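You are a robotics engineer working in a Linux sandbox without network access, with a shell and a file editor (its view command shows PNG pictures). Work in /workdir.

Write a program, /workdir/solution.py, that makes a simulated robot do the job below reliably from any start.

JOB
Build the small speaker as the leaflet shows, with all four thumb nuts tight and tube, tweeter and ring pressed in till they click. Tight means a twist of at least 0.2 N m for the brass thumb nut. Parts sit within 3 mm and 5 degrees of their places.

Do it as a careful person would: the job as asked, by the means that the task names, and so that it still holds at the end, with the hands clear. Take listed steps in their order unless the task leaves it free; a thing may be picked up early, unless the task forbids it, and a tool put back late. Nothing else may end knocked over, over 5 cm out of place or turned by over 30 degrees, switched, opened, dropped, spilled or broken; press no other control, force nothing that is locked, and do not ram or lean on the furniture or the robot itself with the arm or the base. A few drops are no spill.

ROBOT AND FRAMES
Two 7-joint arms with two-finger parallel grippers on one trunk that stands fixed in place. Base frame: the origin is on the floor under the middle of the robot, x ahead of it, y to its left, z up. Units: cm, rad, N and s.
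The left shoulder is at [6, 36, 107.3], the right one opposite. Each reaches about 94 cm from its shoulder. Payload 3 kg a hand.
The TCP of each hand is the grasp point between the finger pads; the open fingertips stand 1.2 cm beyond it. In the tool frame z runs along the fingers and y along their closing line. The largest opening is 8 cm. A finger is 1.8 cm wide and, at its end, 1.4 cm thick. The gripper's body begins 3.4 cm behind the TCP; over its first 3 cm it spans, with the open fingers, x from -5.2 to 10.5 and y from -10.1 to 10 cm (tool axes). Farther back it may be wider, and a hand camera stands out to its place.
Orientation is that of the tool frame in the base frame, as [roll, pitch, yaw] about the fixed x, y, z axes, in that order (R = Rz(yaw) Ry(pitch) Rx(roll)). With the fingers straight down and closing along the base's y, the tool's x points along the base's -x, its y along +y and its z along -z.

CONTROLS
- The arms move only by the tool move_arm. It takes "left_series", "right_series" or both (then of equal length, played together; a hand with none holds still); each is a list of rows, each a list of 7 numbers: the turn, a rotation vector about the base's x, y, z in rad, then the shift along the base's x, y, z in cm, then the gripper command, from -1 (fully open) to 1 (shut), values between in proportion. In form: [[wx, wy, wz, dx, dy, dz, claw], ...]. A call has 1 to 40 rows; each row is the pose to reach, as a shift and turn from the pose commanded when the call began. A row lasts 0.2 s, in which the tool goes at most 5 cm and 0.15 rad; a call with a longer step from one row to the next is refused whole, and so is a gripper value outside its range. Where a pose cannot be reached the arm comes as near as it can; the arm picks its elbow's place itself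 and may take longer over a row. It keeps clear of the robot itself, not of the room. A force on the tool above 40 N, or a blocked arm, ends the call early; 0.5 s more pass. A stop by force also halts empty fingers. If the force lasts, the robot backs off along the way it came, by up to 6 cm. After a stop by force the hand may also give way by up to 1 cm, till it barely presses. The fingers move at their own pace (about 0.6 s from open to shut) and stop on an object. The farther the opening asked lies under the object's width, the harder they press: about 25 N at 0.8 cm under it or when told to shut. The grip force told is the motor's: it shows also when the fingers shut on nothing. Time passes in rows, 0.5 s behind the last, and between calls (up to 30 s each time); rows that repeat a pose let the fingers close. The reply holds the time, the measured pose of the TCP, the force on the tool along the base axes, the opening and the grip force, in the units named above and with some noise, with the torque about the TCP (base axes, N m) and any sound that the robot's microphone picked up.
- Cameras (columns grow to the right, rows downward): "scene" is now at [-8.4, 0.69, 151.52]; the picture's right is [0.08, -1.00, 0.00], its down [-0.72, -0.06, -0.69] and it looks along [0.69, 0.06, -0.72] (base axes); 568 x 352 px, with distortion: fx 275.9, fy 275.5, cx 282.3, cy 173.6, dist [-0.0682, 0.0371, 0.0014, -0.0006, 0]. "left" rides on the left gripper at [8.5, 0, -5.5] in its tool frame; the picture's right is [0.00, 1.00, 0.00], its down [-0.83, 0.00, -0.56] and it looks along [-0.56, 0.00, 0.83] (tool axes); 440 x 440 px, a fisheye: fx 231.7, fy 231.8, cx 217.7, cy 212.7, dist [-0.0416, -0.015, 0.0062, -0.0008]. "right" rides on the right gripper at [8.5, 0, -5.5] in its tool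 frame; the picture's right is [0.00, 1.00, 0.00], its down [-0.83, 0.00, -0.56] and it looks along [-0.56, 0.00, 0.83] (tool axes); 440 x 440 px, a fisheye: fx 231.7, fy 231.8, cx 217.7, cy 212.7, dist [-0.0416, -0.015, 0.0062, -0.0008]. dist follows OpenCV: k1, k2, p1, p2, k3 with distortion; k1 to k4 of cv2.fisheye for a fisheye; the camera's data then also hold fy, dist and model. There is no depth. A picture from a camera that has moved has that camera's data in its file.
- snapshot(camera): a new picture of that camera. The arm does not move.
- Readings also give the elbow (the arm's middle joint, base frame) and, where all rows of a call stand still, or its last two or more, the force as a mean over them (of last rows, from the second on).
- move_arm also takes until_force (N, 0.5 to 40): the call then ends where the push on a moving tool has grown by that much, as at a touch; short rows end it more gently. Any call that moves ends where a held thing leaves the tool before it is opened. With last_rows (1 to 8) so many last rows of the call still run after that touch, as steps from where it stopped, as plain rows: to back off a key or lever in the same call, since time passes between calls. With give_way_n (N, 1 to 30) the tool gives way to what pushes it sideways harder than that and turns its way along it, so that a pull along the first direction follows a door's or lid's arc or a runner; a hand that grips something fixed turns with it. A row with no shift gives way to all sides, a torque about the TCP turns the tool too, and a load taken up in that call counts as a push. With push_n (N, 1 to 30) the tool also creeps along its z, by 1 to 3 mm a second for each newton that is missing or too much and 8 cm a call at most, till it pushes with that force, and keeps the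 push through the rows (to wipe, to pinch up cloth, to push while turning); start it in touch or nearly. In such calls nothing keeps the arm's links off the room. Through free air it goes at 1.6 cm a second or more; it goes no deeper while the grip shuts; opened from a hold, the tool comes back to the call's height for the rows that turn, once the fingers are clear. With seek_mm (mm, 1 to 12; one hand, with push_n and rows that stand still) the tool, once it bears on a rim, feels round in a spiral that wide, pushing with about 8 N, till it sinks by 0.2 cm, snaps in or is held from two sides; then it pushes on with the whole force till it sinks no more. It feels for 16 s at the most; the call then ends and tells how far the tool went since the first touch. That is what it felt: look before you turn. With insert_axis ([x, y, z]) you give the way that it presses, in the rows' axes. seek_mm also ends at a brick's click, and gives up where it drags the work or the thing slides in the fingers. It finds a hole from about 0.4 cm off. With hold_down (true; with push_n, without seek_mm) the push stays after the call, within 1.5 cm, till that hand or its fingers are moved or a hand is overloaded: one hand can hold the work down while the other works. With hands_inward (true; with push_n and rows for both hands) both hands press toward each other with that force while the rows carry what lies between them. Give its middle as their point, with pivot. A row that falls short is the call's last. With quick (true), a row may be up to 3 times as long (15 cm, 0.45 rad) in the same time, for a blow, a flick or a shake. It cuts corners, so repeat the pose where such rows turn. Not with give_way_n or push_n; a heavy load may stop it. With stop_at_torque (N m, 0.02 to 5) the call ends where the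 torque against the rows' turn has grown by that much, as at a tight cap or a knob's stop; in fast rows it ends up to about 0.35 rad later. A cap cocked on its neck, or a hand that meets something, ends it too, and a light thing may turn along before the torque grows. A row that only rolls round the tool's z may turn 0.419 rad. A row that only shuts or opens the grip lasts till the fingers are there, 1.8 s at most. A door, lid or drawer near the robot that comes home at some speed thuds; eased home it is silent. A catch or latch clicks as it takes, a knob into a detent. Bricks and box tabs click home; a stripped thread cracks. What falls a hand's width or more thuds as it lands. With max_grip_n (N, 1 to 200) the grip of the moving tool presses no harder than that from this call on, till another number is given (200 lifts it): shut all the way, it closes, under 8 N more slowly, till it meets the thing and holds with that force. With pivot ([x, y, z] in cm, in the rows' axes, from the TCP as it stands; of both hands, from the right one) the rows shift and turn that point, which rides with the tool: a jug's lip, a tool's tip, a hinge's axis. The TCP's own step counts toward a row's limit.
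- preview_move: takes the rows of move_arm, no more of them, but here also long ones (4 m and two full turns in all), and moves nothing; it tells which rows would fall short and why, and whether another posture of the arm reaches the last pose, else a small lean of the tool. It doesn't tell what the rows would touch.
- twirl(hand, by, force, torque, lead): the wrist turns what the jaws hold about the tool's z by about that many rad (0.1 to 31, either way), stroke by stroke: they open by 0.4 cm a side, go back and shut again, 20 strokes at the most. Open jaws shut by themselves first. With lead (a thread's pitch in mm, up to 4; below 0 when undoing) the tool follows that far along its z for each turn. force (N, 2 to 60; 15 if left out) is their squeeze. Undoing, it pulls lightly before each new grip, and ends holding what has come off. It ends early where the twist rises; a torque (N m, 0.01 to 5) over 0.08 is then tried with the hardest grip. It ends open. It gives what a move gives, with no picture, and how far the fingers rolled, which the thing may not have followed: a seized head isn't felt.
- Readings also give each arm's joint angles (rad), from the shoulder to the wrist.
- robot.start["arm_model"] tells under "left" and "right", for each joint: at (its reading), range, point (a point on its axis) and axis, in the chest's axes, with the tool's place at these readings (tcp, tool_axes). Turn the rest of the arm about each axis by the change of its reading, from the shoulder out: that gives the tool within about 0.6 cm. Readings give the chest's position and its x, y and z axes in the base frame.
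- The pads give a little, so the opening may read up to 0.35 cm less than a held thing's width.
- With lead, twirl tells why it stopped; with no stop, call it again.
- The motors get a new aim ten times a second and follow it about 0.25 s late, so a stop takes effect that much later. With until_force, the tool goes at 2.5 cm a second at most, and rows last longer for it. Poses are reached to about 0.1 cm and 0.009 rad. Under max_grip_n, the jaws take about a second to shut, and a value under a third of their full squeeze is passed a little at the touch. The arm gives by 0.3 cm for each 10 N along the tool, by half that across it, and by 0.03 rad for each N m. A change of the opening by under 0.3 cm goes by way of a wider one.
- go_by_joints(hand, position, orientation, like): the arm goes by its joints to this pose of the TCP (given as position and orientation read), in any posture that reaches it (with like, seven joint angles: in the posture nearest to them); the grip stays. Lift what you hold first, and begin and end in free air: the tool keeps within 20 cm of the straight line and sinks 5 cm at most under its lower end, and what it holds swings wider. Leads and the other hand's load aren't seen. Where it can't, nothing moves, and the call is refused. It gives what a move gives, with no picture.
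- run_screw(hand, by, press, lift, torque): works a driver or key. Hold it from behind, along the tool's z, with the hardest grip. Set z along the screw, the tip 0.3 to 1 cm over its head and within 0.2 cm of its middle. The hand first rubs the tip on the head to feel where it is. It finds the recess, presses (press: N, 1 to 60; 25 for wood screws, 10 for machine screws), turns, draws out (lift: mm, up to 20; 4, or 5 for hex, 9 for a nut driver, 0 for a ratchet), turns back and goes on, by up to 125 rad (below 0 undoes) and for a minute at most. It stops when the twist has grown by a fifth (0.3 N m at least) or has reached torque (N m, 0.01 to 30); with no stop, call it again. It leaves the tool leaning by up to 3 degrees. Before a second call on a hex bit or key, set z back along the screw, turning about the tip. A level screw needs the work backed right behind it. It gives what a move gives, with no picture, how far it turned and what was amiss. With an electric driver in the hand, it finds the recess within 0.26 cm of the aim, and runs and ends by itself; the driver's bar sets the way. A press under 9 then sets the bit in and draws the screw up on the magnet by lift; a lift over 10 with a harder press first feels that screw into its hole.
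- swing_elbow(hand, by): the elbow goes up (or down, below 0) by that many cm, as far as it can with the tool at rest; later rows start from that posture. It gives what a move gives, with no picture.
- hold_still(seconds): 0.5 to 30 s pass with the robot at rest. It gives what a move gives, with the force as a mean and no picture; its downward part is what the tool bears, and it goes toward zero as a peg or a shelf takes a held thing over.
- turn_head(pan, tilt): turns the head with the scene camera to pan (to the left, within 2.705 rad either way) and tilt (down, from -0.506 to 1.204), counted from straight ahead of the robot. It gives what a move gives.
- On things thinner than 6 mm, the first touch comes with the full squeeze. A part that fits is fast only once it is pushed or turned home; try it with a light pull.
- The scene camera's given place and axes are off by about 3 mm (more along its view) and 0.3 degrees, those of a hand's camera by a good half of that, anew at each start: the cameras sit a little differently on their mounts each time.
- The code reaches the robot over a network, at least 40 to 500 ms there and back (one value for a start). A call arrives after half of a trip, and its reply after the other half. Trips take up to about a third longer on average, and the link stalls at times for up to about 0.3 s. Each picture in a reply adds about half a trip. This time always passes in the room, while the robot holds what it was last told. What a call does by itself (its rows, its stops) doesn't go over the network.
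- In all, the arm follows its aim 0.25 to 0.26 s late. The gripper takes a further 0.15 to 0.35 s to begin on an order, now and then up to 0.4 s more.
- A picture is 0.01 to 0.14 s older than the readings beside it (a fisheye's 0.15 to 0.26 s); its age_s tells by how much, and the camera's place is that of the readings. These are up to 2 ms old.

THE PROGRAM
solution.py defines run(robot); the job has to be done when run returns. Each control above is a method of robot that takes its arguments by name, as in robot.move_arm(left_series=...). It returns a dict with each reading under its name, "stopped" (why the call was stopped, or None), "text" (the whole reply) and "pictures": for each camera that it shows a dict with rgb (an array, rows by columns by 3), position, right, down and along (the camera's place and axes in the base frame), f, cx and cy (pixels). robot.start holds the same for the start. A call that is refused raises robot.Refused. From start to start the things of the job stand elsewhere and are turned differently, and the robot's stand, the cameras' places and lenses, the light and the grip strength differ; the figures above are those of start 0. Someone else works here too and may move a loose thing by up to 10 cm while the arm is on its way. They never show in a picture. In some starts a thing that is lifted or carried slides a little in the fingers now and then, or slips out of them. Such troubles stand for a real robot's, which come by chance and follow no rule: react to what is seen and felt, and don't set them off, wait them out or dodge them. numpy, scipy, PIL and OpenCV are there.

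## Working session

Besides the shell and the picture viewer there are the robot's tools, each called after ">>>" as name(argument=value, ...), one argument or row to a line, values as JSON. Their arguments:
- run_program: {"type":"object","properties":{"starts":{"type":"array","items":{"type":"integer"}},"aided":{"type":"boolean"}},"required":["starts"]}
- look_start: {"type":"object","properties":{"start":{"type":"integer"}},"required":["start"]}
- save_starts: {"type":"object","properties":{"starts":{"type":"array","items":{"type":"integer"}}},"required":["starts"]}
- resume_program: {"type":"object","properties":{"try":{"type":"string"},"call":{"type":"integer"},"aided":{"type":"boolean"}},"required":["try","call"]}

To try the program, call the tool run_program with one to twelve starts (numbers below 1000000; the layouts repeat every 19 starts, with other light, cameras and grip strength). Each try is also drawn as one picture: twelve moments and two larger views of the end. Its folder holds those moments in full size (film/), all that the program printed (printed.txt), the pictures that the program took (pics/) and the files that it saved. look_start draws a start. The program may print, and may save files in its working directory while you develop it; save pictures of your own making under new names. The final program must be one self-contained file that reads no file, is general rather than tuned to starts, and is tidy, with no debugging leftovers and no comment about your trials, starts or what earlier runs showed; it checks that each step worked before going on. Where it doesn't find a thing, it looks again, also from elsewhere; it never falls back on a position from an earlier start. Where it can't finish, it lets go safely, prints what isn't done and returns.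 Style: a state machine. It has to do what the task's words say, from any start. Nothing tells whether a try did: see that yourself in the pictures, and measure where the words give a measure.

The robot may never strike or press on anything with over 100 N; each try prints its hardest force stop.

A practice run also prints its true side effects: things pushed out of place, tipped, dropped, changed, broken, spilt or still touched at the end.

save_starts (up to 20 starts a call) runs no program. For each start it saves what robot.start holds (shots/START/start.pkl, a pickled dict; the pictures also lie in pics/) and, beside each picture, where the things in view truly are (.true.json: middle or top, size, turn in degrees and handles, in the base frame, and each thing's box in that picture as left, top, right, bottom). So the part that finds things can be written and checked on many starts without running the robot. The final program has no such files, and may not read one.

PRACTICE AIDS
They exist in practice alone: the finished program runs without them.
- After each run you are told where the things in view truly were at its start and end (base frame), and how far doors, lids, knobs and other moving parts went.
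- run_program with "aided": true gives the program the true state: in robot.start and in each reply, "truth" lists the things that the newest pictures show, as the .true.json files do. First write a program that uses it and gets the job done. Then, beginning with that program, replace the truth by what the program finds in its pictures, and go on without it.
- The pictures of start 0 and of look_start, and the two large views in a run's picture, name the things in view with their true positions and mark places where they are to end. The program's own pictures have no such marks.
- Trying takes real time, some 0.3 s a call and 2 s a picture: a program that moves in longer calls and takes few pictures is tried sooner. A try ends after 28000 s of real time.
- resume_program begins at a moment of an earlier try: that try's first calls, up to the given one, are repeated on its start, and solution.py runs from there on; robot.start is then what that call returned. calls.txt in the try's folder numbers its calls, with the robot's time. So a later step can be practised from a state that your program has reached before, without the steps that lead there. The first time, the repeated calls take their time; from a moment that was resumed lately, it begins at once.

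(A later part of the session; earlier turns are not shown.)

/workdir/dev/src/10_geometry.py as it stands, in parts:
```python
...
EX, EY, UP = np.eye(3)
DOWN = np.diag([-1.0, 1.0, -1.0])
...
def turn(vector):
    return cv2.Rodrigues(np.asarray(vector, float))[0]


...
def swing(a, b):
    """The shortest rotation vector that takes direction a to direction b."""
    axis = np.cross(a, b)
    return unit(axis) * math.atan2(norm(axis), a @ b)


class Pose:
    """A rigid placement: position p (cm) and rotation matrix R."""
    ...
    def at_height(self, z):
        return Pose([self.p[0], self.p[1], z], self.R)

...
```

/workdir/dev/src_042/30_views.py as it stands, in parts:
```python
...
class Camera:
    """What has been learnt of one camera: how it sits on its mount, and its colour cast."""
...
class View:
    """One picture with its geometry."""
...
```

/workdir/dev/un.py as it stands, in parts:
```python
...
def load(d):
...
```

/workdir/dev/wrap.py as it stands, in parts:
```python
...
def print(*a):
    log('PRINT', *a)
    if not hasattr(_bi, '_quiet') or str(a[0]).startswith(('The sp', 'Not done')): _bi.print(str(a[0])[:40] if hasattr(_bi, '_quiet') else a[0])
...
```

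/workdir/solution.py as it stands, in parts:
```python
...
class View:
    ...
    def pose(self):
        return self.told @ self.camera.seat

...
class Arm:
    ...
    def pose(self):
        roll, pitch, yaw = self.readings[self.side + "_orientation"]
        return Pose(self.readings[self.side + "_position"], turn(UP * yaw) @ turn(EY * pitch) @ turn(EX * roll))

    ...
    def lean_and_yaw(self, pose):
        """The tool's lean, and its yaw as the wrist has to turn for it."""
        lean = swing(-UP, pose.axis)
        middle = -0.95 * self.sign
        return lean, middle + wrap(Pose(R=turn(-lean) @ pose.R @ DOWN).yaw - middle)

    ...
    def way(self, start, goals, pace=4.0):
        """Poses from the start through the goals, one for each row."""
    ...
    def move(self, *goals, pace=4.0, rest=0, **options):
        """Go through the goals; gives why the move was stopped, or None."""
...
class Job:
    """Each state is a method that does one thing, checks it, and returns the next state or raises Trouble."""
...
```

```bash
cd /workdir; sed -n 330,620p dev/src/80_job.py; ls runs/043_start521 runs/043_start521/pics | tail -30; cat dev/build.py; cat dev/cut.sh dev/tr.sh
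```

```text
            self.use(grasp.arm)
            views.append(self.look_from(grasp.approach))
        return self.pick

    def pick(self):
        arm, part, grasp = self.arm, self.part, self.grasp
        arm.opening = grasp.opening
        arm.move(grasp.approach.toward(grasp.pose, 0.4), pace=1.2)
        if arm.feel(grasp.pose, pace=0.2 if part.kind.solid is GASKET else 0.5) or arm.force[2] > 2.2:
            arm.move(arm.pose.shifted(UP * 0.06))
        miss = arm.pose.local(grasp.pose.p)
        if norm(miss) > 0.4 or arm.pose.angle_to(grasp.pose) > 0.05:
            raise Trouble(f"the fingers did not get around the {part.kind.name}")
        arm.grip(0)
        if not (0.8 if grasp.rough else grasp.width - 0.45) < arm.gap < grasp.width + 0.25:
            raise Trouble(f"the fingers did not shut on the {part.kind.name} as planned")
        arm.take(part, grasp.held.shifted(miss * [1, 0, 1]))
        self.tries = 0
        arm.move(arm.pose.shifted(UP * 2), pace=0.8)
        return self.carry if grasp.direct else self.hand_over if grasp.inverted else self.set_down

    def hand_over(self):
        """Turn a part that lay upside down, by passing it to the other hand."""
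        giver, part = self.arm, self.arm.load
        taker = next(arm for arm in self.arms if arm is not giver)
        self.travel(tool_pose(MEETING, 0, -EX * giver.sign * QUARTER), rest=2)
        self.sight_load(giver.look())
        goal = receiving_pose(taker, giver)
        taker.opening = part.kind.width + 1.8
        try:
            if not (taker.move(goal.shifted(-7 * goal.axis)) or taker.feel(goal)):
                taker.grip(0)
            if abs(taker.gap - part.kind.width) > 0.45:
                raise Trouble(f"the other hand did not get hold of the {part.kind.name}")
            taker.take(part, taker.pose.inverse() @ giver.pose @ giver.held)
            self.arm, giver.load = taker, None
        finally:
            idle = giver if self.arm is taker else taker
            idle.grip(idle.gap + 1.2)
            idle.move(idle.pose.shifted(-7 * idle.pose.axis), pace=1)
            idle.move(idle.rest)
        return self.set_down

    def set_down(self):
        """Stand the load on a free spot, to be taken anew."""
        arm, part = self.arm, self.arm.load
        self.sight_load(arm.look())
        goal = (self.planner.set_down_pose(arm, self.grasp.taker, self.waiting) or self.planner.set_down_pose(arm, arm, [])
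                or self.grasp.pose)
        self.travel(goal.shifted(UP * 1.6))
        arm.feel(goal.shifted(-UP * 0.4), pace=0.3, force=3)
        self.let_go(1.5)
        outline = arm.held(part.kind.solid.creases[0])
        if part.pose.tilt < 0.5:
            part.pose = part.pose.levelled().at_height(goal(outline)[:, 2].min())
        depth = 1.2 - outline[:, 2].min()
        arm.move(arm.pose.shifted(-arm.pose.axis * (depth + 1.2)), pace=0.6)
        return self.choose

    # ---- states: fitting a part

    def carry(self):
        """Hold the part just above its place and line it up by sight; the baffle is first tipped to see past it."""
        arm, kind = self.arm, self.step.kind
        above = UP * (kind.entry + 0.9)
        if kind.solid is BAFFLE:
            self.travel(seat(arm, kind, self.place, arm.held).shifted(UP * 12).turned(-EY * 0.6), rest=2)
            if not self.sight_cabinet([arm.look()]):
                return self.find_cabinet
        for _ in range(3):
            self.travel(seat(arm, kind, self.place, arm.held).shifted(above), rest=2)
            view = arm.look()
            self.sight_load(view)
            if kind.solid is not BAFFLE and not self.sight_cabinet([view]):
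                return self.find_cabinet
            self.goal = seat(arm, kind, self.place, arm.held).shifted(arm.pose.p - view.tool.p)
            lean = norm(arm.lean_and_yaw(self.goal)[0])
            if kind.solid in (BOARD, NUT) and (lean > 0.05 or abs(arm.held.p[0]) > 0.4) or lean > 0.25:
                return self.set_down
            if norm(flat(self.goal.p - arm.pose.p)) < 0.7 and arm.pose.angle_to(self.goal) < 0.06:
                arm.move(self.goal.shifted(above - UP * 0.4), pace=0.5)
                return {PAD: self.lay_in, NUT: self.start_nut}.get(kind.solid, self.insert)
        raise Trouble("the part could not be lined up")

    def lower(self, goal, slack):
        """Lower the load by feel till it is within the slack of the goal, or clicks; True if it got there."""
        arm = self.arm
        sought = False
        for _ in range(6):
            before = arm.pose.p[2]
            arm.feel(goal.shifted(-UP * slack), pace=0.5 if before > goal.p[2] + 4.5 else 0.3)
            if arm.pose.p[2] < goal.p[2] + slack or self.readings["clicks"] > 0:
                return True
            if before - arm.pose.p[2] < 0.1:
                if sought:
                    return False
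                arm.move(arm.pose, rest=1, push_n=5, seek_mm=3)
                goal, sought = Pose(arm.pose.p, goal.R).at_height(goal.p[2]), True
        return False

    def lay_in(self):
        """The end wall leaves the fingers no room near the floor, so a pad is let go as low as they get."""
        goal = self.goal.at_height(self.bench.cabinet.p[2] + RIM - 0.4)
        self.arm.feel(goal)
        if self.arm.pose.p[2] > goal.p[2] + 0.6:
            raise Trouble("the pad caught on something")
        self.let_go(0.4)
        return self.check

    def nudge_pad(self):
        """Draw a pad over the cabinet's floor toward its place, under the fingertips."""
        self.use(self.nearest_arm(self.place.p))
        arm = self.arm
        arm.opening = 0.8
        path = self.planner.drag_path(arm, self.part, self.place)
        self.nudges += 1
        if not path or self.nudges > PATIENCE:
            raise Trouble("the pad cannot be drawn to its place")
        self.travel(path[0].shifted(UP * 0.7))
        arm.feel(path[0].shifted(-UP * 0.4), pace=0.15, force=1.5)
        if abs(arm.pose.p[2] - path[0].p[2]) > 0.35:
            raise Trouble("the fingertips missed the pad")
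        arm.move(*[pose.at_height(arm.aim.p[2] - 0.08) for pose in path], pace=0.15, push_n=2)
        arm.move(arm.pose.shifted(UP), pace=0.5)
        self.part.pose = path[-1] @ path[0].inverse() @ self.part.pose
        return self.check

    def insert(self):
        solid = self.step.kind.solid
        if not (self.lower(self.goal.shifted(UP * 0.6), 0.15) if solid is RING else self.lower(self.goal, 0.4)):
            raise Trouble("the part does not go down into its place")
        self.let_go(0.8)
        return self.press if solid in CLICKING else self.check

    def touch_home(self, step, force):
        """Press a clicking part with the fingertips; a tweeter under its ring is held by the flange instead."""
        arm, kind = self.arm, step.kind
        covered = kind.solid is TWEETER and self.step.kind.solid is RING
        top, arm.opening = {TUBE: (4.47, 2.2), TWEETER: (2.45, 3.0), RING: (1.28, 3.2)}[kind.solid]
        if covered:
            top, arm.opening = 1.85, 5.6
        goal = tool_pose(self.bench.cabinet(step.place.p + UP * (top + 1.2)), self.bench.cabinet.yaw)
        self.travel(goal.shifted(UP * 3.6))
        if covered:
            arm.feel(goal)
            arm.grip(0, max_grip_n=10)
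            if self.readings["clicks"] < 1:
                arm.feel(goal.shifted(-UP * 0.4), pace=0.1, force=force)
            arm.grip(5.6, max_grip_n=200)
        else:
            arm.feel(goal.shifted(UP * 0.8))
            arm.feel(goal.shifted(-UP * (0.3 + 0.05 * force)), pace=0.15, force=force)
        arm.move(arm.pose.shifted(UP * 3.5), pace=1)

    def press(self):
        """Press the part in till it clicks; if a catch pops open meanwhile, press the parts before it again too."""
        steps = [step for step in self.bench.steps[::-1] if step.kind.solid in CLICKING and (step.done or step is self.step)]
        self.arm.move(self.arm.pose.shifted(UP * 2.5), pace=1)
        for force, step in itertools.product((4, 7, 12), steps):
            if self.readings["clicks"] > 0:
                break
            self.touch_home(step, force)
        if self.readings["clicks"] < 1:
            raise Trouble("no click was heard")
        return self.check

    def start_nut(self):
        """Set the nut on its stud, turn it into the thread under a light push, and try it with a pull."""
        arm = self.arm
        if not self.lower(self.goal.shifted(UP * (STUD_TOP - 0.35 - self.step.place.p[2])), 0.25):
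            raise Trouble("the nut does not find its stud")
        axis = Pose(arm.pose(arm.held.p))
        angles = np.linspace(0, -2 * ROLL, 20)[1:]
        arm.move(*[axis @ standing([0, 0, 0], angle) @ axis.inverse() @ arm.pose for angle in angles], push_n=4)
        self.goal = tool_pose(arm.pose(arm.held.p * [1, 1, 0]), arm.lean_and_yaw(arm.pose)[1])
        if not arm.feel(arm.pose.shifted(UP * 0.9), pace=0.1, force=8) or arm.pose.p[2] > self.goal.p[2] + 0.25:
            raise Trouble("the nut did not catch its thread")
        self.let_go(0.9)
        arm.move(self.goal)
        return self.spin_nut

    def reach_nut(self):
        """Put the open fingers around a nut that is on its thread already."""
        self.use(self.nearest_arm(self.goal.p))
        self.arm.opening = self.step.kind.width + 0.9
        self.travel(self.goal)
        return self.spin_nut

    def wind_back(self, yaw):
        """Open the fingers and turn them back around the nut, to this yaw from the wrist's middle."""
        arm = self.arm
        arm.opening = self.step.kind.width + 0.9
        shift = self.goal.p - arm.aim.p
        back = arm.lean_and_yaw(arm.aim)[1] - arm.middle_yaw(self.goal.p) - yaw
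        arm.play([arm.row(), arm.row(shift=shift), *arm.roll_rows(back, shift=shift)], max_grip_n=200)

    def spin_nut(self):
        """Run the nut down in long strokes, with a grip so light that it slips before the thread is strained."""
        arm, kind = self.arm, self.step.kind
        lowest = self.place(kind.grip.p)[2]
        for _ in range(11):
            self.goal = self.goal.at_height(max(lowest, self.goal.p[2] - THREAD_PITCH * ROLL / math.pi))
            self.wind_back(ROLL)
            arm.opening = 0
            stopped = arm.play([arm.row(), *arm.roll_rows(2 * ROLL)], max_grip_n=15, stop_at_torque=SEATED)["stopped"]
            if abs(arm.gap - kind.width) > 0.4:
                raise Trouble("the nut is not between the fingers")
            if stopped:
                return self.tighten
        raise Trouble("the nut does not come to bear")

    def tighten(self):
        """Turn the nut slowly, with the full grip, till it has stood up to the twist twice.

        The stop counts from the twist at the call's start. A weak grip may slip, so later strokes ask a little less."""
        arm = self.arm
        for twist in np.linspace(TIGHT + 0.08, TIGHT + 0.03, 4):
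            self.wind_back(1.5)
            arm.grip(0)
            strokes = (arm.play(arm.roll_rows(1.25, step=0.07), stop_at_torque=max(0.1, twist - arm.twist)) for _ in range(2))
            if all("torque" in str(reply["stopped"]) for reply in strokes):
                arm.grip(self.step.kind.width + 0.9)
                self.part.pose = self.place
                return self.check
        raise Trouble("the nut did not come tight")

    def check(self):
        """See that the part sits in its place."""
        bench, part, arm = self.bench, self.part, self.arm
        solid = part.kind.solid
        top = self.place(UP * solid.high[2])
        yaw = arm.lean_and_yaw(arm.pose)[1]
        arm.move(arm.pose.at_height(max(arm.pose.p[2] + 1, top[2] + 2.5, bench.cabinet.p[2] + RIM + 1.5)), pace=1.5)
        views = [self.look_from(vantage(arm, top, (yaw, 0), bench.terrain(), (7.5 if solid is PAD else 3, 0, 8)))]
        self.sight_cabinet(views)
        seen = sight(solid, self.place, views, bench.bodies(part), ON_GROUND)
        if seen.edges > 0.47 and seen.colour > 0.82 and (solid is PAD or self.step.misfit(bench.cabinet, seen.pose) < 1):
            part.pose = seen.pose
        else:
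            views += self.look_at(top, (5, 0, 9), (0.9,))
            self.sight_cabinet(views)
            part.pose = part.pose if self.nudges else self.place
            if not self.sight_part(views):
                raise Trouble("the part is not to be seen in its place")
        misfit = self.step.misfit(bench.cabinet, part.pose)
        if misfit > min(1, 0.65 + 0.1 * self.nudges) and self.next_in_place() == self.nudge_pad:
            return self.nudge_pad
        if misfit > 1:
            raise Trouble("the part does not sit in its place")
        self.step.done = True
        bench.parts.remove(part)
        self.begin_step()
        return self.choose

    # ---- states: trouble and the end

    def recover(self):
        """Get clear; then try again with the load, or begin the step anew."""
        arm = self.arm
        if not self.step:
            return self.find_bench
        if not arm.load and arm.opening < 1:
            arm.grip(arm.gap + 0.8, max_grip_n=200)
        if arm.load and arm.feel(arm.pose.shifted(UP * 1.5), force=7):
            self.let_go(0.8)
        try:
            arm.move(arm.pose.shifted(UP * 3), pace=1)
        except Trouble:
            arm.feel(arm.pose.shifted(6 * unit(arm.rest.p - arm.pose.p)))
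            raise
        self.tries += 1
        if arm.load:
            return self.carry if self.grasp.direct and self.tries < 3 else self.set_down
        return self.review if self.troubles > 1 else self.choose

    def finish(self):
        if self.arm.load:
            self.set_down()
        return self.withdraw if self.bench.mat else None

    def withdraw(self):
        """Let go of whatever is still held, as low as the hand gets, and take the hand clear."""
        if self.arm.load:
            with contextlib.suppress(Trouble):
                self.arm.feel(self.arm.pose.at_height(self.bench.mat.p[2]), force=3)
        self.let_go(0.8)
        self.park()


def run(robot):
    Job(robot).run()
365_left.json
365_left.png
368_left.json
368_left.png
375_left.json
375_left.png
407_left.json
407_left.png
409_left.json
409_left.png
412_left.json
412_left.png
419_left.json
419_left.png
450_left.json
450_left.png
452_left.json
452_left.png
454_left.json
454_left.png
463_left.json
463_left.png
465_left.json
465_left.png
467_left.json
467_left.png
471_left.json
471_left.png
476_left.json
476_left.png
import glob,sys
s=''.join(open(f).read() for f in sorted(glob.glob('/workdir/dev/src/*.py')))
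if 'dev' in sys.argv: s+=open('/workdir/dev/wrap.py').read()+'_bi._quiet=1\n'+('_DROP=%s\n'%sys.argv[2] if sys.argv[2:] else '')
compile(s,'solution','exec'); open('/workdir/solution.py','w').write(s); print(len(s.split('\n')),'lines')
#!/bin/bash
# cut.sh run start 'regex' n [skip]
awk "/$3/{c++} c>${5:-0}" /workdir/runs/$1_start$2/log.txt | head -$4 | sed -E 's/ +/ /g; s/\[ /[/g; s/move_ //; s/the force on the tool changed by as much as was asked/force/; s/until_force/uf/; s/-?0\. /0 /g; s/ T-?0\.0[0-4]//' | cut -c1-${W:-190}
#!/bin/bash
# troubles of a run
for d in /workdir/runs/$1_start*; do echo -n "${d##*_}: "; grep PRINT $d/log.txt | cut -c7-70 | sed -E 's/Not done.*/NOT DONE/; s/ the / /g; s/right /R /; s/left /L /; s/ calls.*//' | uniq -c | sed -E 's/^ +1 //; s/^ +//' | tr '\n' ';'; echo " slides $(grep -c '== slide' $d/log.txt) setdowns $(grep -c '== set_down' $d/log.txt) nudges $(grep -c '== nudge' $d/log.txt) seeks $(grep -c seek_mm $d/log.txt) $(grep -o "HEARD [a-z, ]*" $d/log.txt | cut -c7- | tr -d '\n')"; done
```

```bash
cd /workdir/dev; cat wrap.py; cat lib.py | head -60; python - <<'E'
from lib import *
import json,glob
for f in sorted(glob.glob('/workdir/runs/043_start521/pics/4*.json')):
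    j=json.load(open(f)); j['rgb']=cv2.imread(f[:-4]+'png')[:,:,::-1]
    v=View(j,Camera(),8.0); t=v.tool
    lean=swing(-UP,t.axis)
    print(f[-13:],np.round(t.p,1),np.round(lean,2),round(Pose(R=turn(-lean)@t.R@DOWN).yaw,2))
ims=[cv2.imread(f) for f in sorted(glob.glob('/workdir/runs/043_start521/pics/4[5-7]*.png'))]
cv2.imwrite('/tmp/m.png',np.vstack([np.hstack(ims[:4]),np.hstack(ims[4:8])]))
E
```

```text
# ================================================================ development wrapper (not in the final file)
import pickle as _pickle, time as _time, traceback as _tb, builtins as _bi, resource as _res
np.set_printoptions(precision=2, suppress=True, linewidth=200)
_LOG = [None]; _DROP = float(__import__("os").environ.get("DROP", 0))
_ODDS = dict(board=0.3, nut=0.3, pad=0.7, woofer=0.7)
def log(*a):
    _bi.print(*a, file=_LOG[0], flush=True)
def print(*a):
    log('PRINT', *a)
    if not hasattr(_bi, '_quiet') or str(a[0]).startswith(('The sp', 'Not done')): _bi.print(str(a[0])[:40] if hasattr(_bi, '_quiet') else a[0])
def _pr(p): return None if p is None else (p.p, p.R)
def _ps(p): return '%s yaw%.0f tilt%.1f' % (p.p, math.degrees(p.yaw), math.degrees(p.tilt))
class _Proxy:
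    def __init__(s, robot): s.r = robot; s.start = {k: v for k, v in robot.start.items() if k != 'truth'}; s.Refused = robot.Refused; s.n = 0; s.pic = 0; s.job = None; s.rec = open('rec.pkl', 'wb'); s.truth = []; s.state = ''
    def dump(s):
        j = s.job; b = j.bench
        return dict(state=s.state, mat=_pr(b.mat), cabinet=_pr(b.cabinet), done=[t.done for t in b.steps], parts=[(p.kind.name, _pr(p.pose)) for p in b.parts], part=b.parts.index(j.part) if j.part in b.parts else None,
                    arm=j.arm.side, arms={a.side: dict(seat=_pr(a.camera.seat), white=a.camera.white, gap=a.gap, pose=_pr(a.pose), held=_pr(a.held) if a.load else None) for a in j.arms})
    def __getattr__(s, name):
        def f(**k):
            a = s.job.arm
            d = ' '.join('%s[%d]%s' % (x[0], len(v), np.array(v[-1])) if 'series' in x else '%s=%s' % (x, v) for x, v in k.items())
            if _DROP and name == 'move_arm' and s.state == 'carry' and a.load and len(k) == 1:
                key, = k; rows = np.array(k[key]); part = a.load
                if 'rng' not in vars(s): s.rng = np.random.default_rng(int(abs(s.start['left_position'][0] * 1000 + s.start['pictures']['scene']['f'] * 1000))); s.seen = set(); s.first = s.rng.integers(0, 12)
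                if id(part) not in s.seen and norm(rows[-1, 3:5]) > 8:
                    s.seen.add(id(part))
                    if s.rng.random() < _DROP * _ODDS.get(part.kind.name, 1):
                        far = np.linalg.norm(rows[:, 3:5], axis=1); i = max(0, int(np.argmax(far >= s.rng.uniform(0, 1) * far[-1])) - 2)
                        rows[i:i + 3, 6] = 1 - min(8, a.gap + 1.2) / 4; rows = rows[:i + 3]; rows = np.vstack([rows] + [np.append(rows[-1, :6], 1)] * 6)[:40]
                        k = {key: rows.tolist()}; log('PRINT FORCED', part.kind.name)
            try: r = getattr(s.r, name)(**k)
            except s.Refused as e: log('   REFUSED', name, d, e); raise
            s.n += 1
            for side in s.job.arms:
                if side.side + '_series' in k: a = side
            T = r.pop('truth', None)
            if r.get('pictures'):
                s.pic += 1; s.truth = T or []
                c, p = next(iter(r['pictures'].items()))
                _pickle.dump(dict(n=s.n, pic=s.pic, cam=c, png=cv2.imencode('.png', np.asarray(p['rgb'], np.uint8))[1], picture={x: v for x, v in p.items() if x != 'rgb'}, truth=T, **s.dump()), s.rec); s.rec.flush()
                log('   %d pic %d %s' % (s.n, s.pic, c))
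            elif a.side + '_position' in r:
                g = lambda x: np.array(r[a.side + '_' + x])
                log('   %d t%.0f %s %s -> %s F%s T%.2f gap%.2f/%.0f j7 %.2f sp%.0f %s %s' % (s.n, r['t'], name[:5], d, g('position'), g('force'), g('ft_torque')[2], g('finger_gap'), g('gripper_force'), g('joint angles')[6], abs((g('elbow') - a.shoulder) @ a.outward(g('position'))), 'STOP ' + r['stopped'] if r['stopped'] else '', 'HEARD %s' % r['heard'] if 'heard' in r else ''),
                    '|'.join(l for l in r['text'].split('\n') if l and not l.startswith(('left', 'right', 't:', 'chest', 'head', 'truth', 'stopped', 'heard')))[:300])
            return r
        return f
def _true(px, name, point):
    n = 'crossover' if name == 'board' else name
    c = [t for t in px.truth if n in t['name'].split()]
    return min(c, key=lambda t: norm(point - t['centre'])) if c else None
def _cmp(px, name, solid, pose):
    m = pose(solid.middle); t = _true(px, name, m)
    return '%s %s' % (name, _ps(pose)) + (' ERR %s tilt %s dyaw %.0f' % (m - t['centre'], t['tilt'], wrap(math.degrees(pose.yaw) - t['yaw'] - 90, 180)) if t else '')
_fp = Bench.follow_parts
def _follow(self, views, *a):
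    old = [p.pose for p in self.parts]; t = _time.process_time(); _fp(self, views, *a)
    log('      follow cpu %.1f' % (_time.process_time() - t), *['FOLLOWED %s %s -> %s' % (p.kind.name, o and _ps(o), _ps(p.pose)) for p, o in zip(self.parts, old) if p.pose is not o])
Bench.follow_parts = _follow
def run(robot):
    _LOG[0] = open('log.txt', 'w'); px = _Proxy(robot); job = px.job = Job(px); depth = [0]
    def spy(name):
        inner = getattr(job, name)
        def f(*a, **k):
            if not depth[0]:
                px.state = name; log('== %s [%s] t%.0f cpu%.0f' % (name, job.step.title if job.step else '', job.readings['t'], _time.process_time()))
            depth[0] += 1
            try: r = inner(*a, **k)
            finally: depth[0] -= 1
            if name == 'sight_part': log('      sight', r, _cmp(px, job.part.kind.name, job.part.kind.solid, job.part.pose) if job.part.pose else '')
            if name == 'sight_load' and job.arm.load: log('      load', _cmp(px, job.arm.load.kind.name, job.arm.load.kind.solid, job.arm.pose @ job.arm.held), 'held', job.arm.held.p, job.arm.held.axis)
            if name in ('sight_cabinet', 'calibrate_camera'): log('      cab', r, _cmp(px, 'cabinet', CABINET, job.bench.cabinet))
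            if name == 'plan_grasp' and r: log('      grasp', r.arm.side, r.pose.p, 'lean,yaw', *np.round(np.append(*r.arm.lean_and_yaw(r.pose))[[0, 1, 3]], 2), 'open %.1f direct %s cost %.2f' % (r.opening, r.direct, r.cost), job.part.kind.name, *([] if r.ready else ['SHIFT', r.shift, 'BLOCK', [b.kind.name for b in r.blockers]]))
            if name in ('survey', 'search'):
                for p in job.bench.parts if name == 'survey' else [job.part]: log('      part', p.kind.name, p.pose and _ps(p.pose))

            return r
        setattr(job, name, f)
    for name in [n for n, v in vars(Job).items() if callable(v) and n not in ('run', '__init__', 'begin_step')]: spy(name)
    try: job.run()
    except Exception: print(_tb.format_exc()[-900:])
    print('t %.0f calls %d pics %d cpu %.0f mem %.0f' % (job.readings['t'], px.n, px.pic, _time.process_time(), _res.getrusage(0).ru_maxrss / 1e3))
def _stop_after(n):
    inner = Job.choose
    Job.choose = lambda self: self.finish if sum(s.done for s in self.bench.steps) >= n else inner(self)
import glob as _g, pickle, time
exec(compile(''.join(open(f).read() for f in sorted(_g.glob('/workdir/dev/src/*.py'))),'SRC','exec'))
np.set_printoptions(precision=3,suppress=True,linewidth=200)
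from scipy.spatial.transform import Rotation
from mont import mont
def draw(view,bodies,others=(),size=300,pad=10,text='',crop=None):
    T=[Trace(view,s,p,others).measure(2) for s,p in bodies]
    px=view.project(bodies[0][1](bodies[0][0].creases[0])); px=np.clip(px,0,view.rgb.shape[1::-1]); c=(px.min(0)+px.max(0))/2; h=(px.max(0)-px.min(0)).max()/2+pad
    if crop: c=np.array(crop[:2]);h=crop[2]
    k=size/2/h*(-1 if view.fisheye else 1); M=np.array([[k,0,size/2-k*c[0]],[0,k,size/2-k*c[1]]])
    im=cv2.warpAffine((255*(view.rgb[:,:,::-1]/255)**0.75).astype(np.uint8),M,(size,size),flags=cv2.INTER_CUBIC)
    for t in T:
        for q,s in zip(t.pixels@M[:,:2].T+M[:,2],t.support()):
            u,v=int(round(q[0])),int(round(q[1]))
            if 0<=u<size and 0<=v<size: im[v:v+2,u:u+1]=(0,255,0) if s>0.4 else (255,0,255)
    cv2.putText(im,text,(2,11),0,0.4,(0,255,255))
    return im
407_left.json [73.6  5.7 93.3] [ 0. -0.  0.] 0.05
409_left.json [67.3 22.1 82.1] [-0.    0.01  0.  ] -0.02
412_left.json [64.8 21.8 80.4] [ 0.08 -0.15  0.  ] 0.88
419_left.json [78.8  5.9 87.9] [ 0. -0.  0.] 1.27
450_left.json [80.   7.3 93.7] [-0.07 -0.18  0.  ] 0.28
452_left.json [55.5 35.  85.1] [-0. -0.  0.] 0.93
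454_left.json [54.2 33.6 83.9] [-0.01 -0.01  0.  ] 0.03
463_left.json [69.6 12.4 89.7] [ 0.  0. -0.] 0.1
465_left.json [66.8  7.4 89.9] [ 0. -0.  0.] -1.09
467_left.json [56.4 18.7 84.6] [ 0. -0.  0.] -1.63
471_left.json [53.1 18.2 80.5] [ 0.44 -0.63  0.  ] -2.53
476_left.json [54.7 19.1 78.1] [ 0.39 -0.53  0.  ] -2.52
```

View /tmp/m.png

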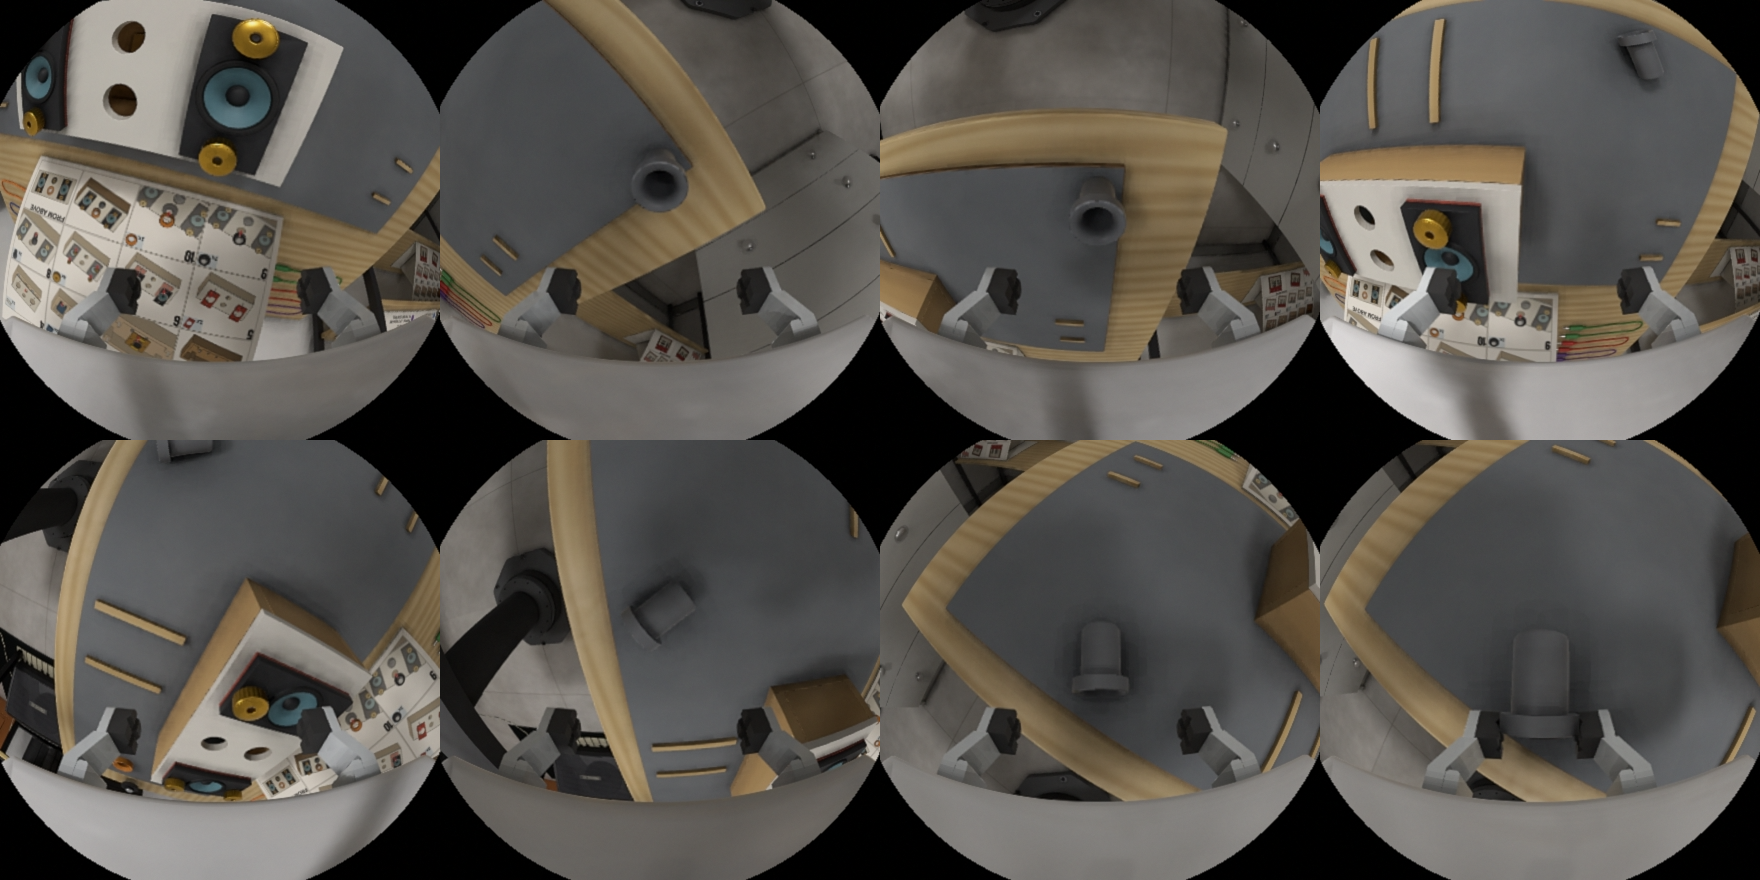

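```bash
cd /workdir; cp solution.py dev/solution_042.py; cat dev/src/10_geometry.py | sed -n 1,109p; cat >> solution.py <<'E'


def run(robot):
    np.set_printoptions(precision=2, suppress=True, linewidth=200)
    job = Job(robot); a = job.arms[1]
    def show(t): 
        print(t, a.pose.p, *a.lean_and_yaw(a.pose), 'J', job.readings['left_joint angles'], 'elbow', job.readings['left_elbow'], 'splay %.1f' % a.splay, 'gap', a.gap)
    show('start')
    print(robot.start['text'][-400:])
    print(robot.start.get('arm_model', {}).get('left'))
    rows = a.rows(a.way(a.aim, [a.pose.at_height(82), a.rest]))
    print(robot.preview_move(left_series=rows)['text'][:900])
    try: a.move(a.pose.at_height(max(82, a.pose.p[2])), a.rest)
    except Trouble as e: print(e, job.readings['text'][-500:])
    show('after')
E
```

```text
"""Builds the speaker as its leaflet shows.

Models of the parts are fitted to the cameras' pictures, a planner picks the grasps, and the state machine (Job)
takes, fits and checks one part after the other. Lengths are in cm, angles in rad.
"""
import contextlib
import itertools
import math

import cv2
import numpy as np

cv2.setNumThreads(1)

# ---------------------------------------------------------------- geometry

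EX, EY, UP = np.eye(3)
DOWN = np.diag([-1.0, 1.0, -1.0])
QUARTER = math.pi / 2


def turn(vector):
    return cv2.Rodrigues(np.asarray(vector, float))[0]


def turn_of(matrix):
    return cv2.Rodrigues(np.ascontiguousarray(matrix))[0].ravel()


def norm(v):
    return float(np.linalg.norm(v))


def unit(v):
    return v / (np.linalg.norm(v, axis=-1, keepdims=True) + 1e-12)


def flat(v):
    return np.array([v[0], v[1], 0.0])


def wrap(angle, period=2 * math.pi):
    return (angle + period / 2) % period - period / 2


def swing(a, b):
    """The shortest rotation vector that takes direction a to direction b."""
    axis = np.cross(a, b)
    return unit(axis) * math.atan2(norm(axis), a @ b)


class Pose:
    """A rigid placement: position p (cm) and rotation matrix R."""

    def __init__(self, p=(0, 0, 0), R=None):
        self.p = np.array(p, float)
        self.R = np.eye(3) if R is None else R

    def __matmul__(self, other):
        return Pose(self.p + self.R @ other.p, self.R @ other.R)

    def __call__(self, points):
        return np.asarray(points, float) @ self.R.T + self.p

    def local(self, points):
        return (np.asarray(points, float) - self.p) @ self.R

    def inverse(self):
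        return Pose(-self.p @ self.R, self.R.T)

    def shifted(self, by):
        return Pose(self.p + by, self.R)

    def turned(self, by):
        return Pose(self.p, turn(by) @ self.R)

    def at_height(self, z):
        return Pose([self.p[0], self.p[1], z], self.R)

    def levelled(self):
        return self.turned(swing(self.axis, UP))

    def angle_to(self, other):
        return math.acos(min(1.0, max(-1.0, (np.sum(self.R * other.R) - 1) / 2)))

    def distance_to(self, other):
        """Shift and turn in one measure, in which 0.1 rad counts as 1 cm."""
        return math.hypot(norm(self.p - other.p), 10 * self.angle_to(other))

    def toward(self, other, share):
        return Pose(self.p + (other.p - self.p) * share, turn(turn_of(other.R @ self.R.T) * share) @ self.R)

    @property
    def axis(self):
        return self.R[:, 2]

    @property
    def yaw(self):
        return math.atan2(self.R[1, 0], self.R[0, 0])

    @property
    def tilt(self):
        return math.acos(min(1.0, max(-1.0, self.R[2, 2])))


def standing(p, yaw=0.0):
    return Pose(p, turn(UP * yaw))
```

>>> resume_program(
  try="043_start521",
  call=430,
)

```text
start 521: the program ran to its end; ended at 890 s after 2 calls; force stops 0; side effects: none; picture: runs/044_start521/film.png
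truly, at the start (base frame, cm): open speaker cabinet middle [77.7, -2.3, 79.3], turned -90.0 degrees; crossover board middle [66.0, 36.4, 74.6], turned -93.0 degrees; speaker baffle middle [60.2, -2.5, 74.9], turned -90.0 degrees; damping pad middle [73.9, 38.9, 74.7], turned 16.0 degrees; fibre gasket middle [78.4, 30.2, 74.6], turned -90.0 degrees; small woofer middle [79.0, 19.2, 76.0], turned -87.0 degrees; damping pad middle [55.6, -22.1, 75.0], turned -88.0 degrees; fibre gasket middle [78.9, -34.8, 74.6], turned -90.0 degrees; small woofer middle [65.6, -24.7, 76.0], turned 96.0 degrees; brass thumb nut middle [65.2, 21.9, 74.5], turned -127.0 degrees; brass thumb nut middle [53.8, 26.8, 74.5], turned 9.0 degrees; brass thumb nut middle [49.1, -46.5, 73.7], turned 43.0 degrees; brass thumb nut middle [82.9, -43.5, 73.7], turned -6.0 degrees; dome tweeter middle [68.5, -44.4, 74.8], turned 160.0 degrees; waveguide ring middle [64.9, -32.7, 74.4], turned 132.0 degrees; bass tube middle [54.4, 33.5, 76.0], turned -126.0 degrees
truly, at the end (base frame, cm): open speaker cabinet middle [74.6, -2.9, 79.3], turned -89.0 degrees; crossover board middle [74.6, -2.8, 76.3], turned -89.0 degrees; speaker baffle middle [74.7, -2.8, 82.2], turned -89.0 degrees; damping pad middle [74.5, 5.6, 76.2], turned 91.0 degrees; fibre gasket middle [74.5, 5.7, 82.8], turned -89.0 degrees; small woofer middle [74.5, 5.7, 81.8], turned -89.0 degrees; damping pad middle [74.8, -11.3, 76.2], turned -88.0 degrees; fibre gasket middle [74.8, -11.3, 82.8], turned -89.0 degrees; small woofer middle [74.8, -11.3, 81.8], turned 91.0 degrees; brass thumb nut middle [78.5, 5.7, 84.6], turned -134.0 degrees; brass thumb nut middle [70.3, 5.5, 84.6], turned -4.0 degrees; brass thumb nut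 middle [70.7, -11.4, 84.6], turned -143.0 degrees; brass thumb nut middle [78.9, -11.3, 84.6], turned -124.0 degrees; dome tweeter middle [68.5, -44.4, 74.8], turned 160.0 degrees; waveguide ring middle [64.9, -32.7, 74.4], turned 132.0 degrees; bass tube middle [59.9, 28.7, 76.0], turned -41.0 degrees
start [58.46 31.   80.69] [-0.68 -0.39  0.  ] -1.042159930867151 J [-0.831, 0.93, 0.592, 1.939, -2.311, -0.442, 0.867] elbow [29.12, 54.77, 120.52] splay 16.4 gap 4.96
orque: [0.01, -0.02, 0.0]
right_finger_gap: 7.99
right_gripper_force: 0.1
right_joint angles: [-0.246, -0.59, 0.127, 2.606, 0.075, 1.122, -0.178]
right_elbow: [-4.2, -32.59, 138.08]
left joints allow a turn about the tool's z of: [4.887, -1.396]
chest position: [0.02, -0.04, 107.31]
chest axes: [[1.0, 0.0001, -0.0001], [-0.0001, 1.0, 0.0001], [0.0001, -0.0001, 1.0]]
head pan, tilt: [-0.129, 0.796]
{'at': [0.09844, 0.0466, 0.09966, 2.01778, -0.00524, 1.07739, 0.20019], 'range': [[-2.86234, 2.86234], [-1.72788, 1.72788], [-2.86234, 2.86234], [0.10472, 3.03687], [-2.86234, 2.86234], [-0.57596, 3.12414], [-3.64774, 2.07694]], 'point': [[6.0, 36.0, 0.0], [6.0, 36.0, 0.0], [7.46, 35.86, 31.57], [15.54, 34.23, 31.18], [52.52, 26.76, 20.27], [52.52, 26.76, 20.27], [61.15, 25.0, 9.57]], 'axis': [[0.0, 0.0, -1.0], [0.0983, 0.9952, 0.0], [-0.0463, 0.0046, -0.9989], [0.1968, 0.9804, -0.0046], [-0.8631, 0.1755, 0.4735], [0.1992, 0.98, 0.0], [-0.0001, 0.0, 1.0]], 'slides': [False, False, False, False, False, False, False], 'tcp': [61.15, 25.0, -0.43], 'tool_axes': [[-1.0, 0.0004, -0.0001], [0.0004, 1.0, 0.0], [0.0001, 0.0, -1.0]]}
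left hand would fall short: row 7, 8, 9, 10, 11, 12, 13, 14, 15 (row 7: joint 5, 6, 7 at its end (1 is at the shoulder); short by 1.9 cm and 0.07 rad; another posture of the arm reaches the last pose)
the arm fell short of its goal ght_position: [42.14, -39.91, 108.19]
right_orientation: [-3.138, 0.0, -3.136]
right_force: [0.2, -0.2, -0.3]
right_ft_torque: [0.0, 0.0, 0.01]
right_finger_gap: 7.99
right_gripper_force: 0.2
right_joint angles: [-0.246, -0.59, 0.127, 2.606, 0.075, 1.122, -0.178]
right_elbow: [-4.2, -32.59, 138.08]
left joints allow a turn about the tool's z of: [5.585, 0.0]
chest position: [0.0, -0.04, 107.31]
chest axes: [[1.0, 0.0, 0.0], [0.0, 1.0, 0.0001], [0.0, -0.0001, 1.0]]
head pan, tilt: [-0.129, 0.796]
after [52.3  34.22 91.59] [-0.43 -0.26  0.  ] -0.6563418158587881 J [-0.885, 0.476, 0.745, 2.068, -2.847, -0.569, 2.025] elbow [23.04, 47.71, 132.42] splay 9.1 gap 8.01
```

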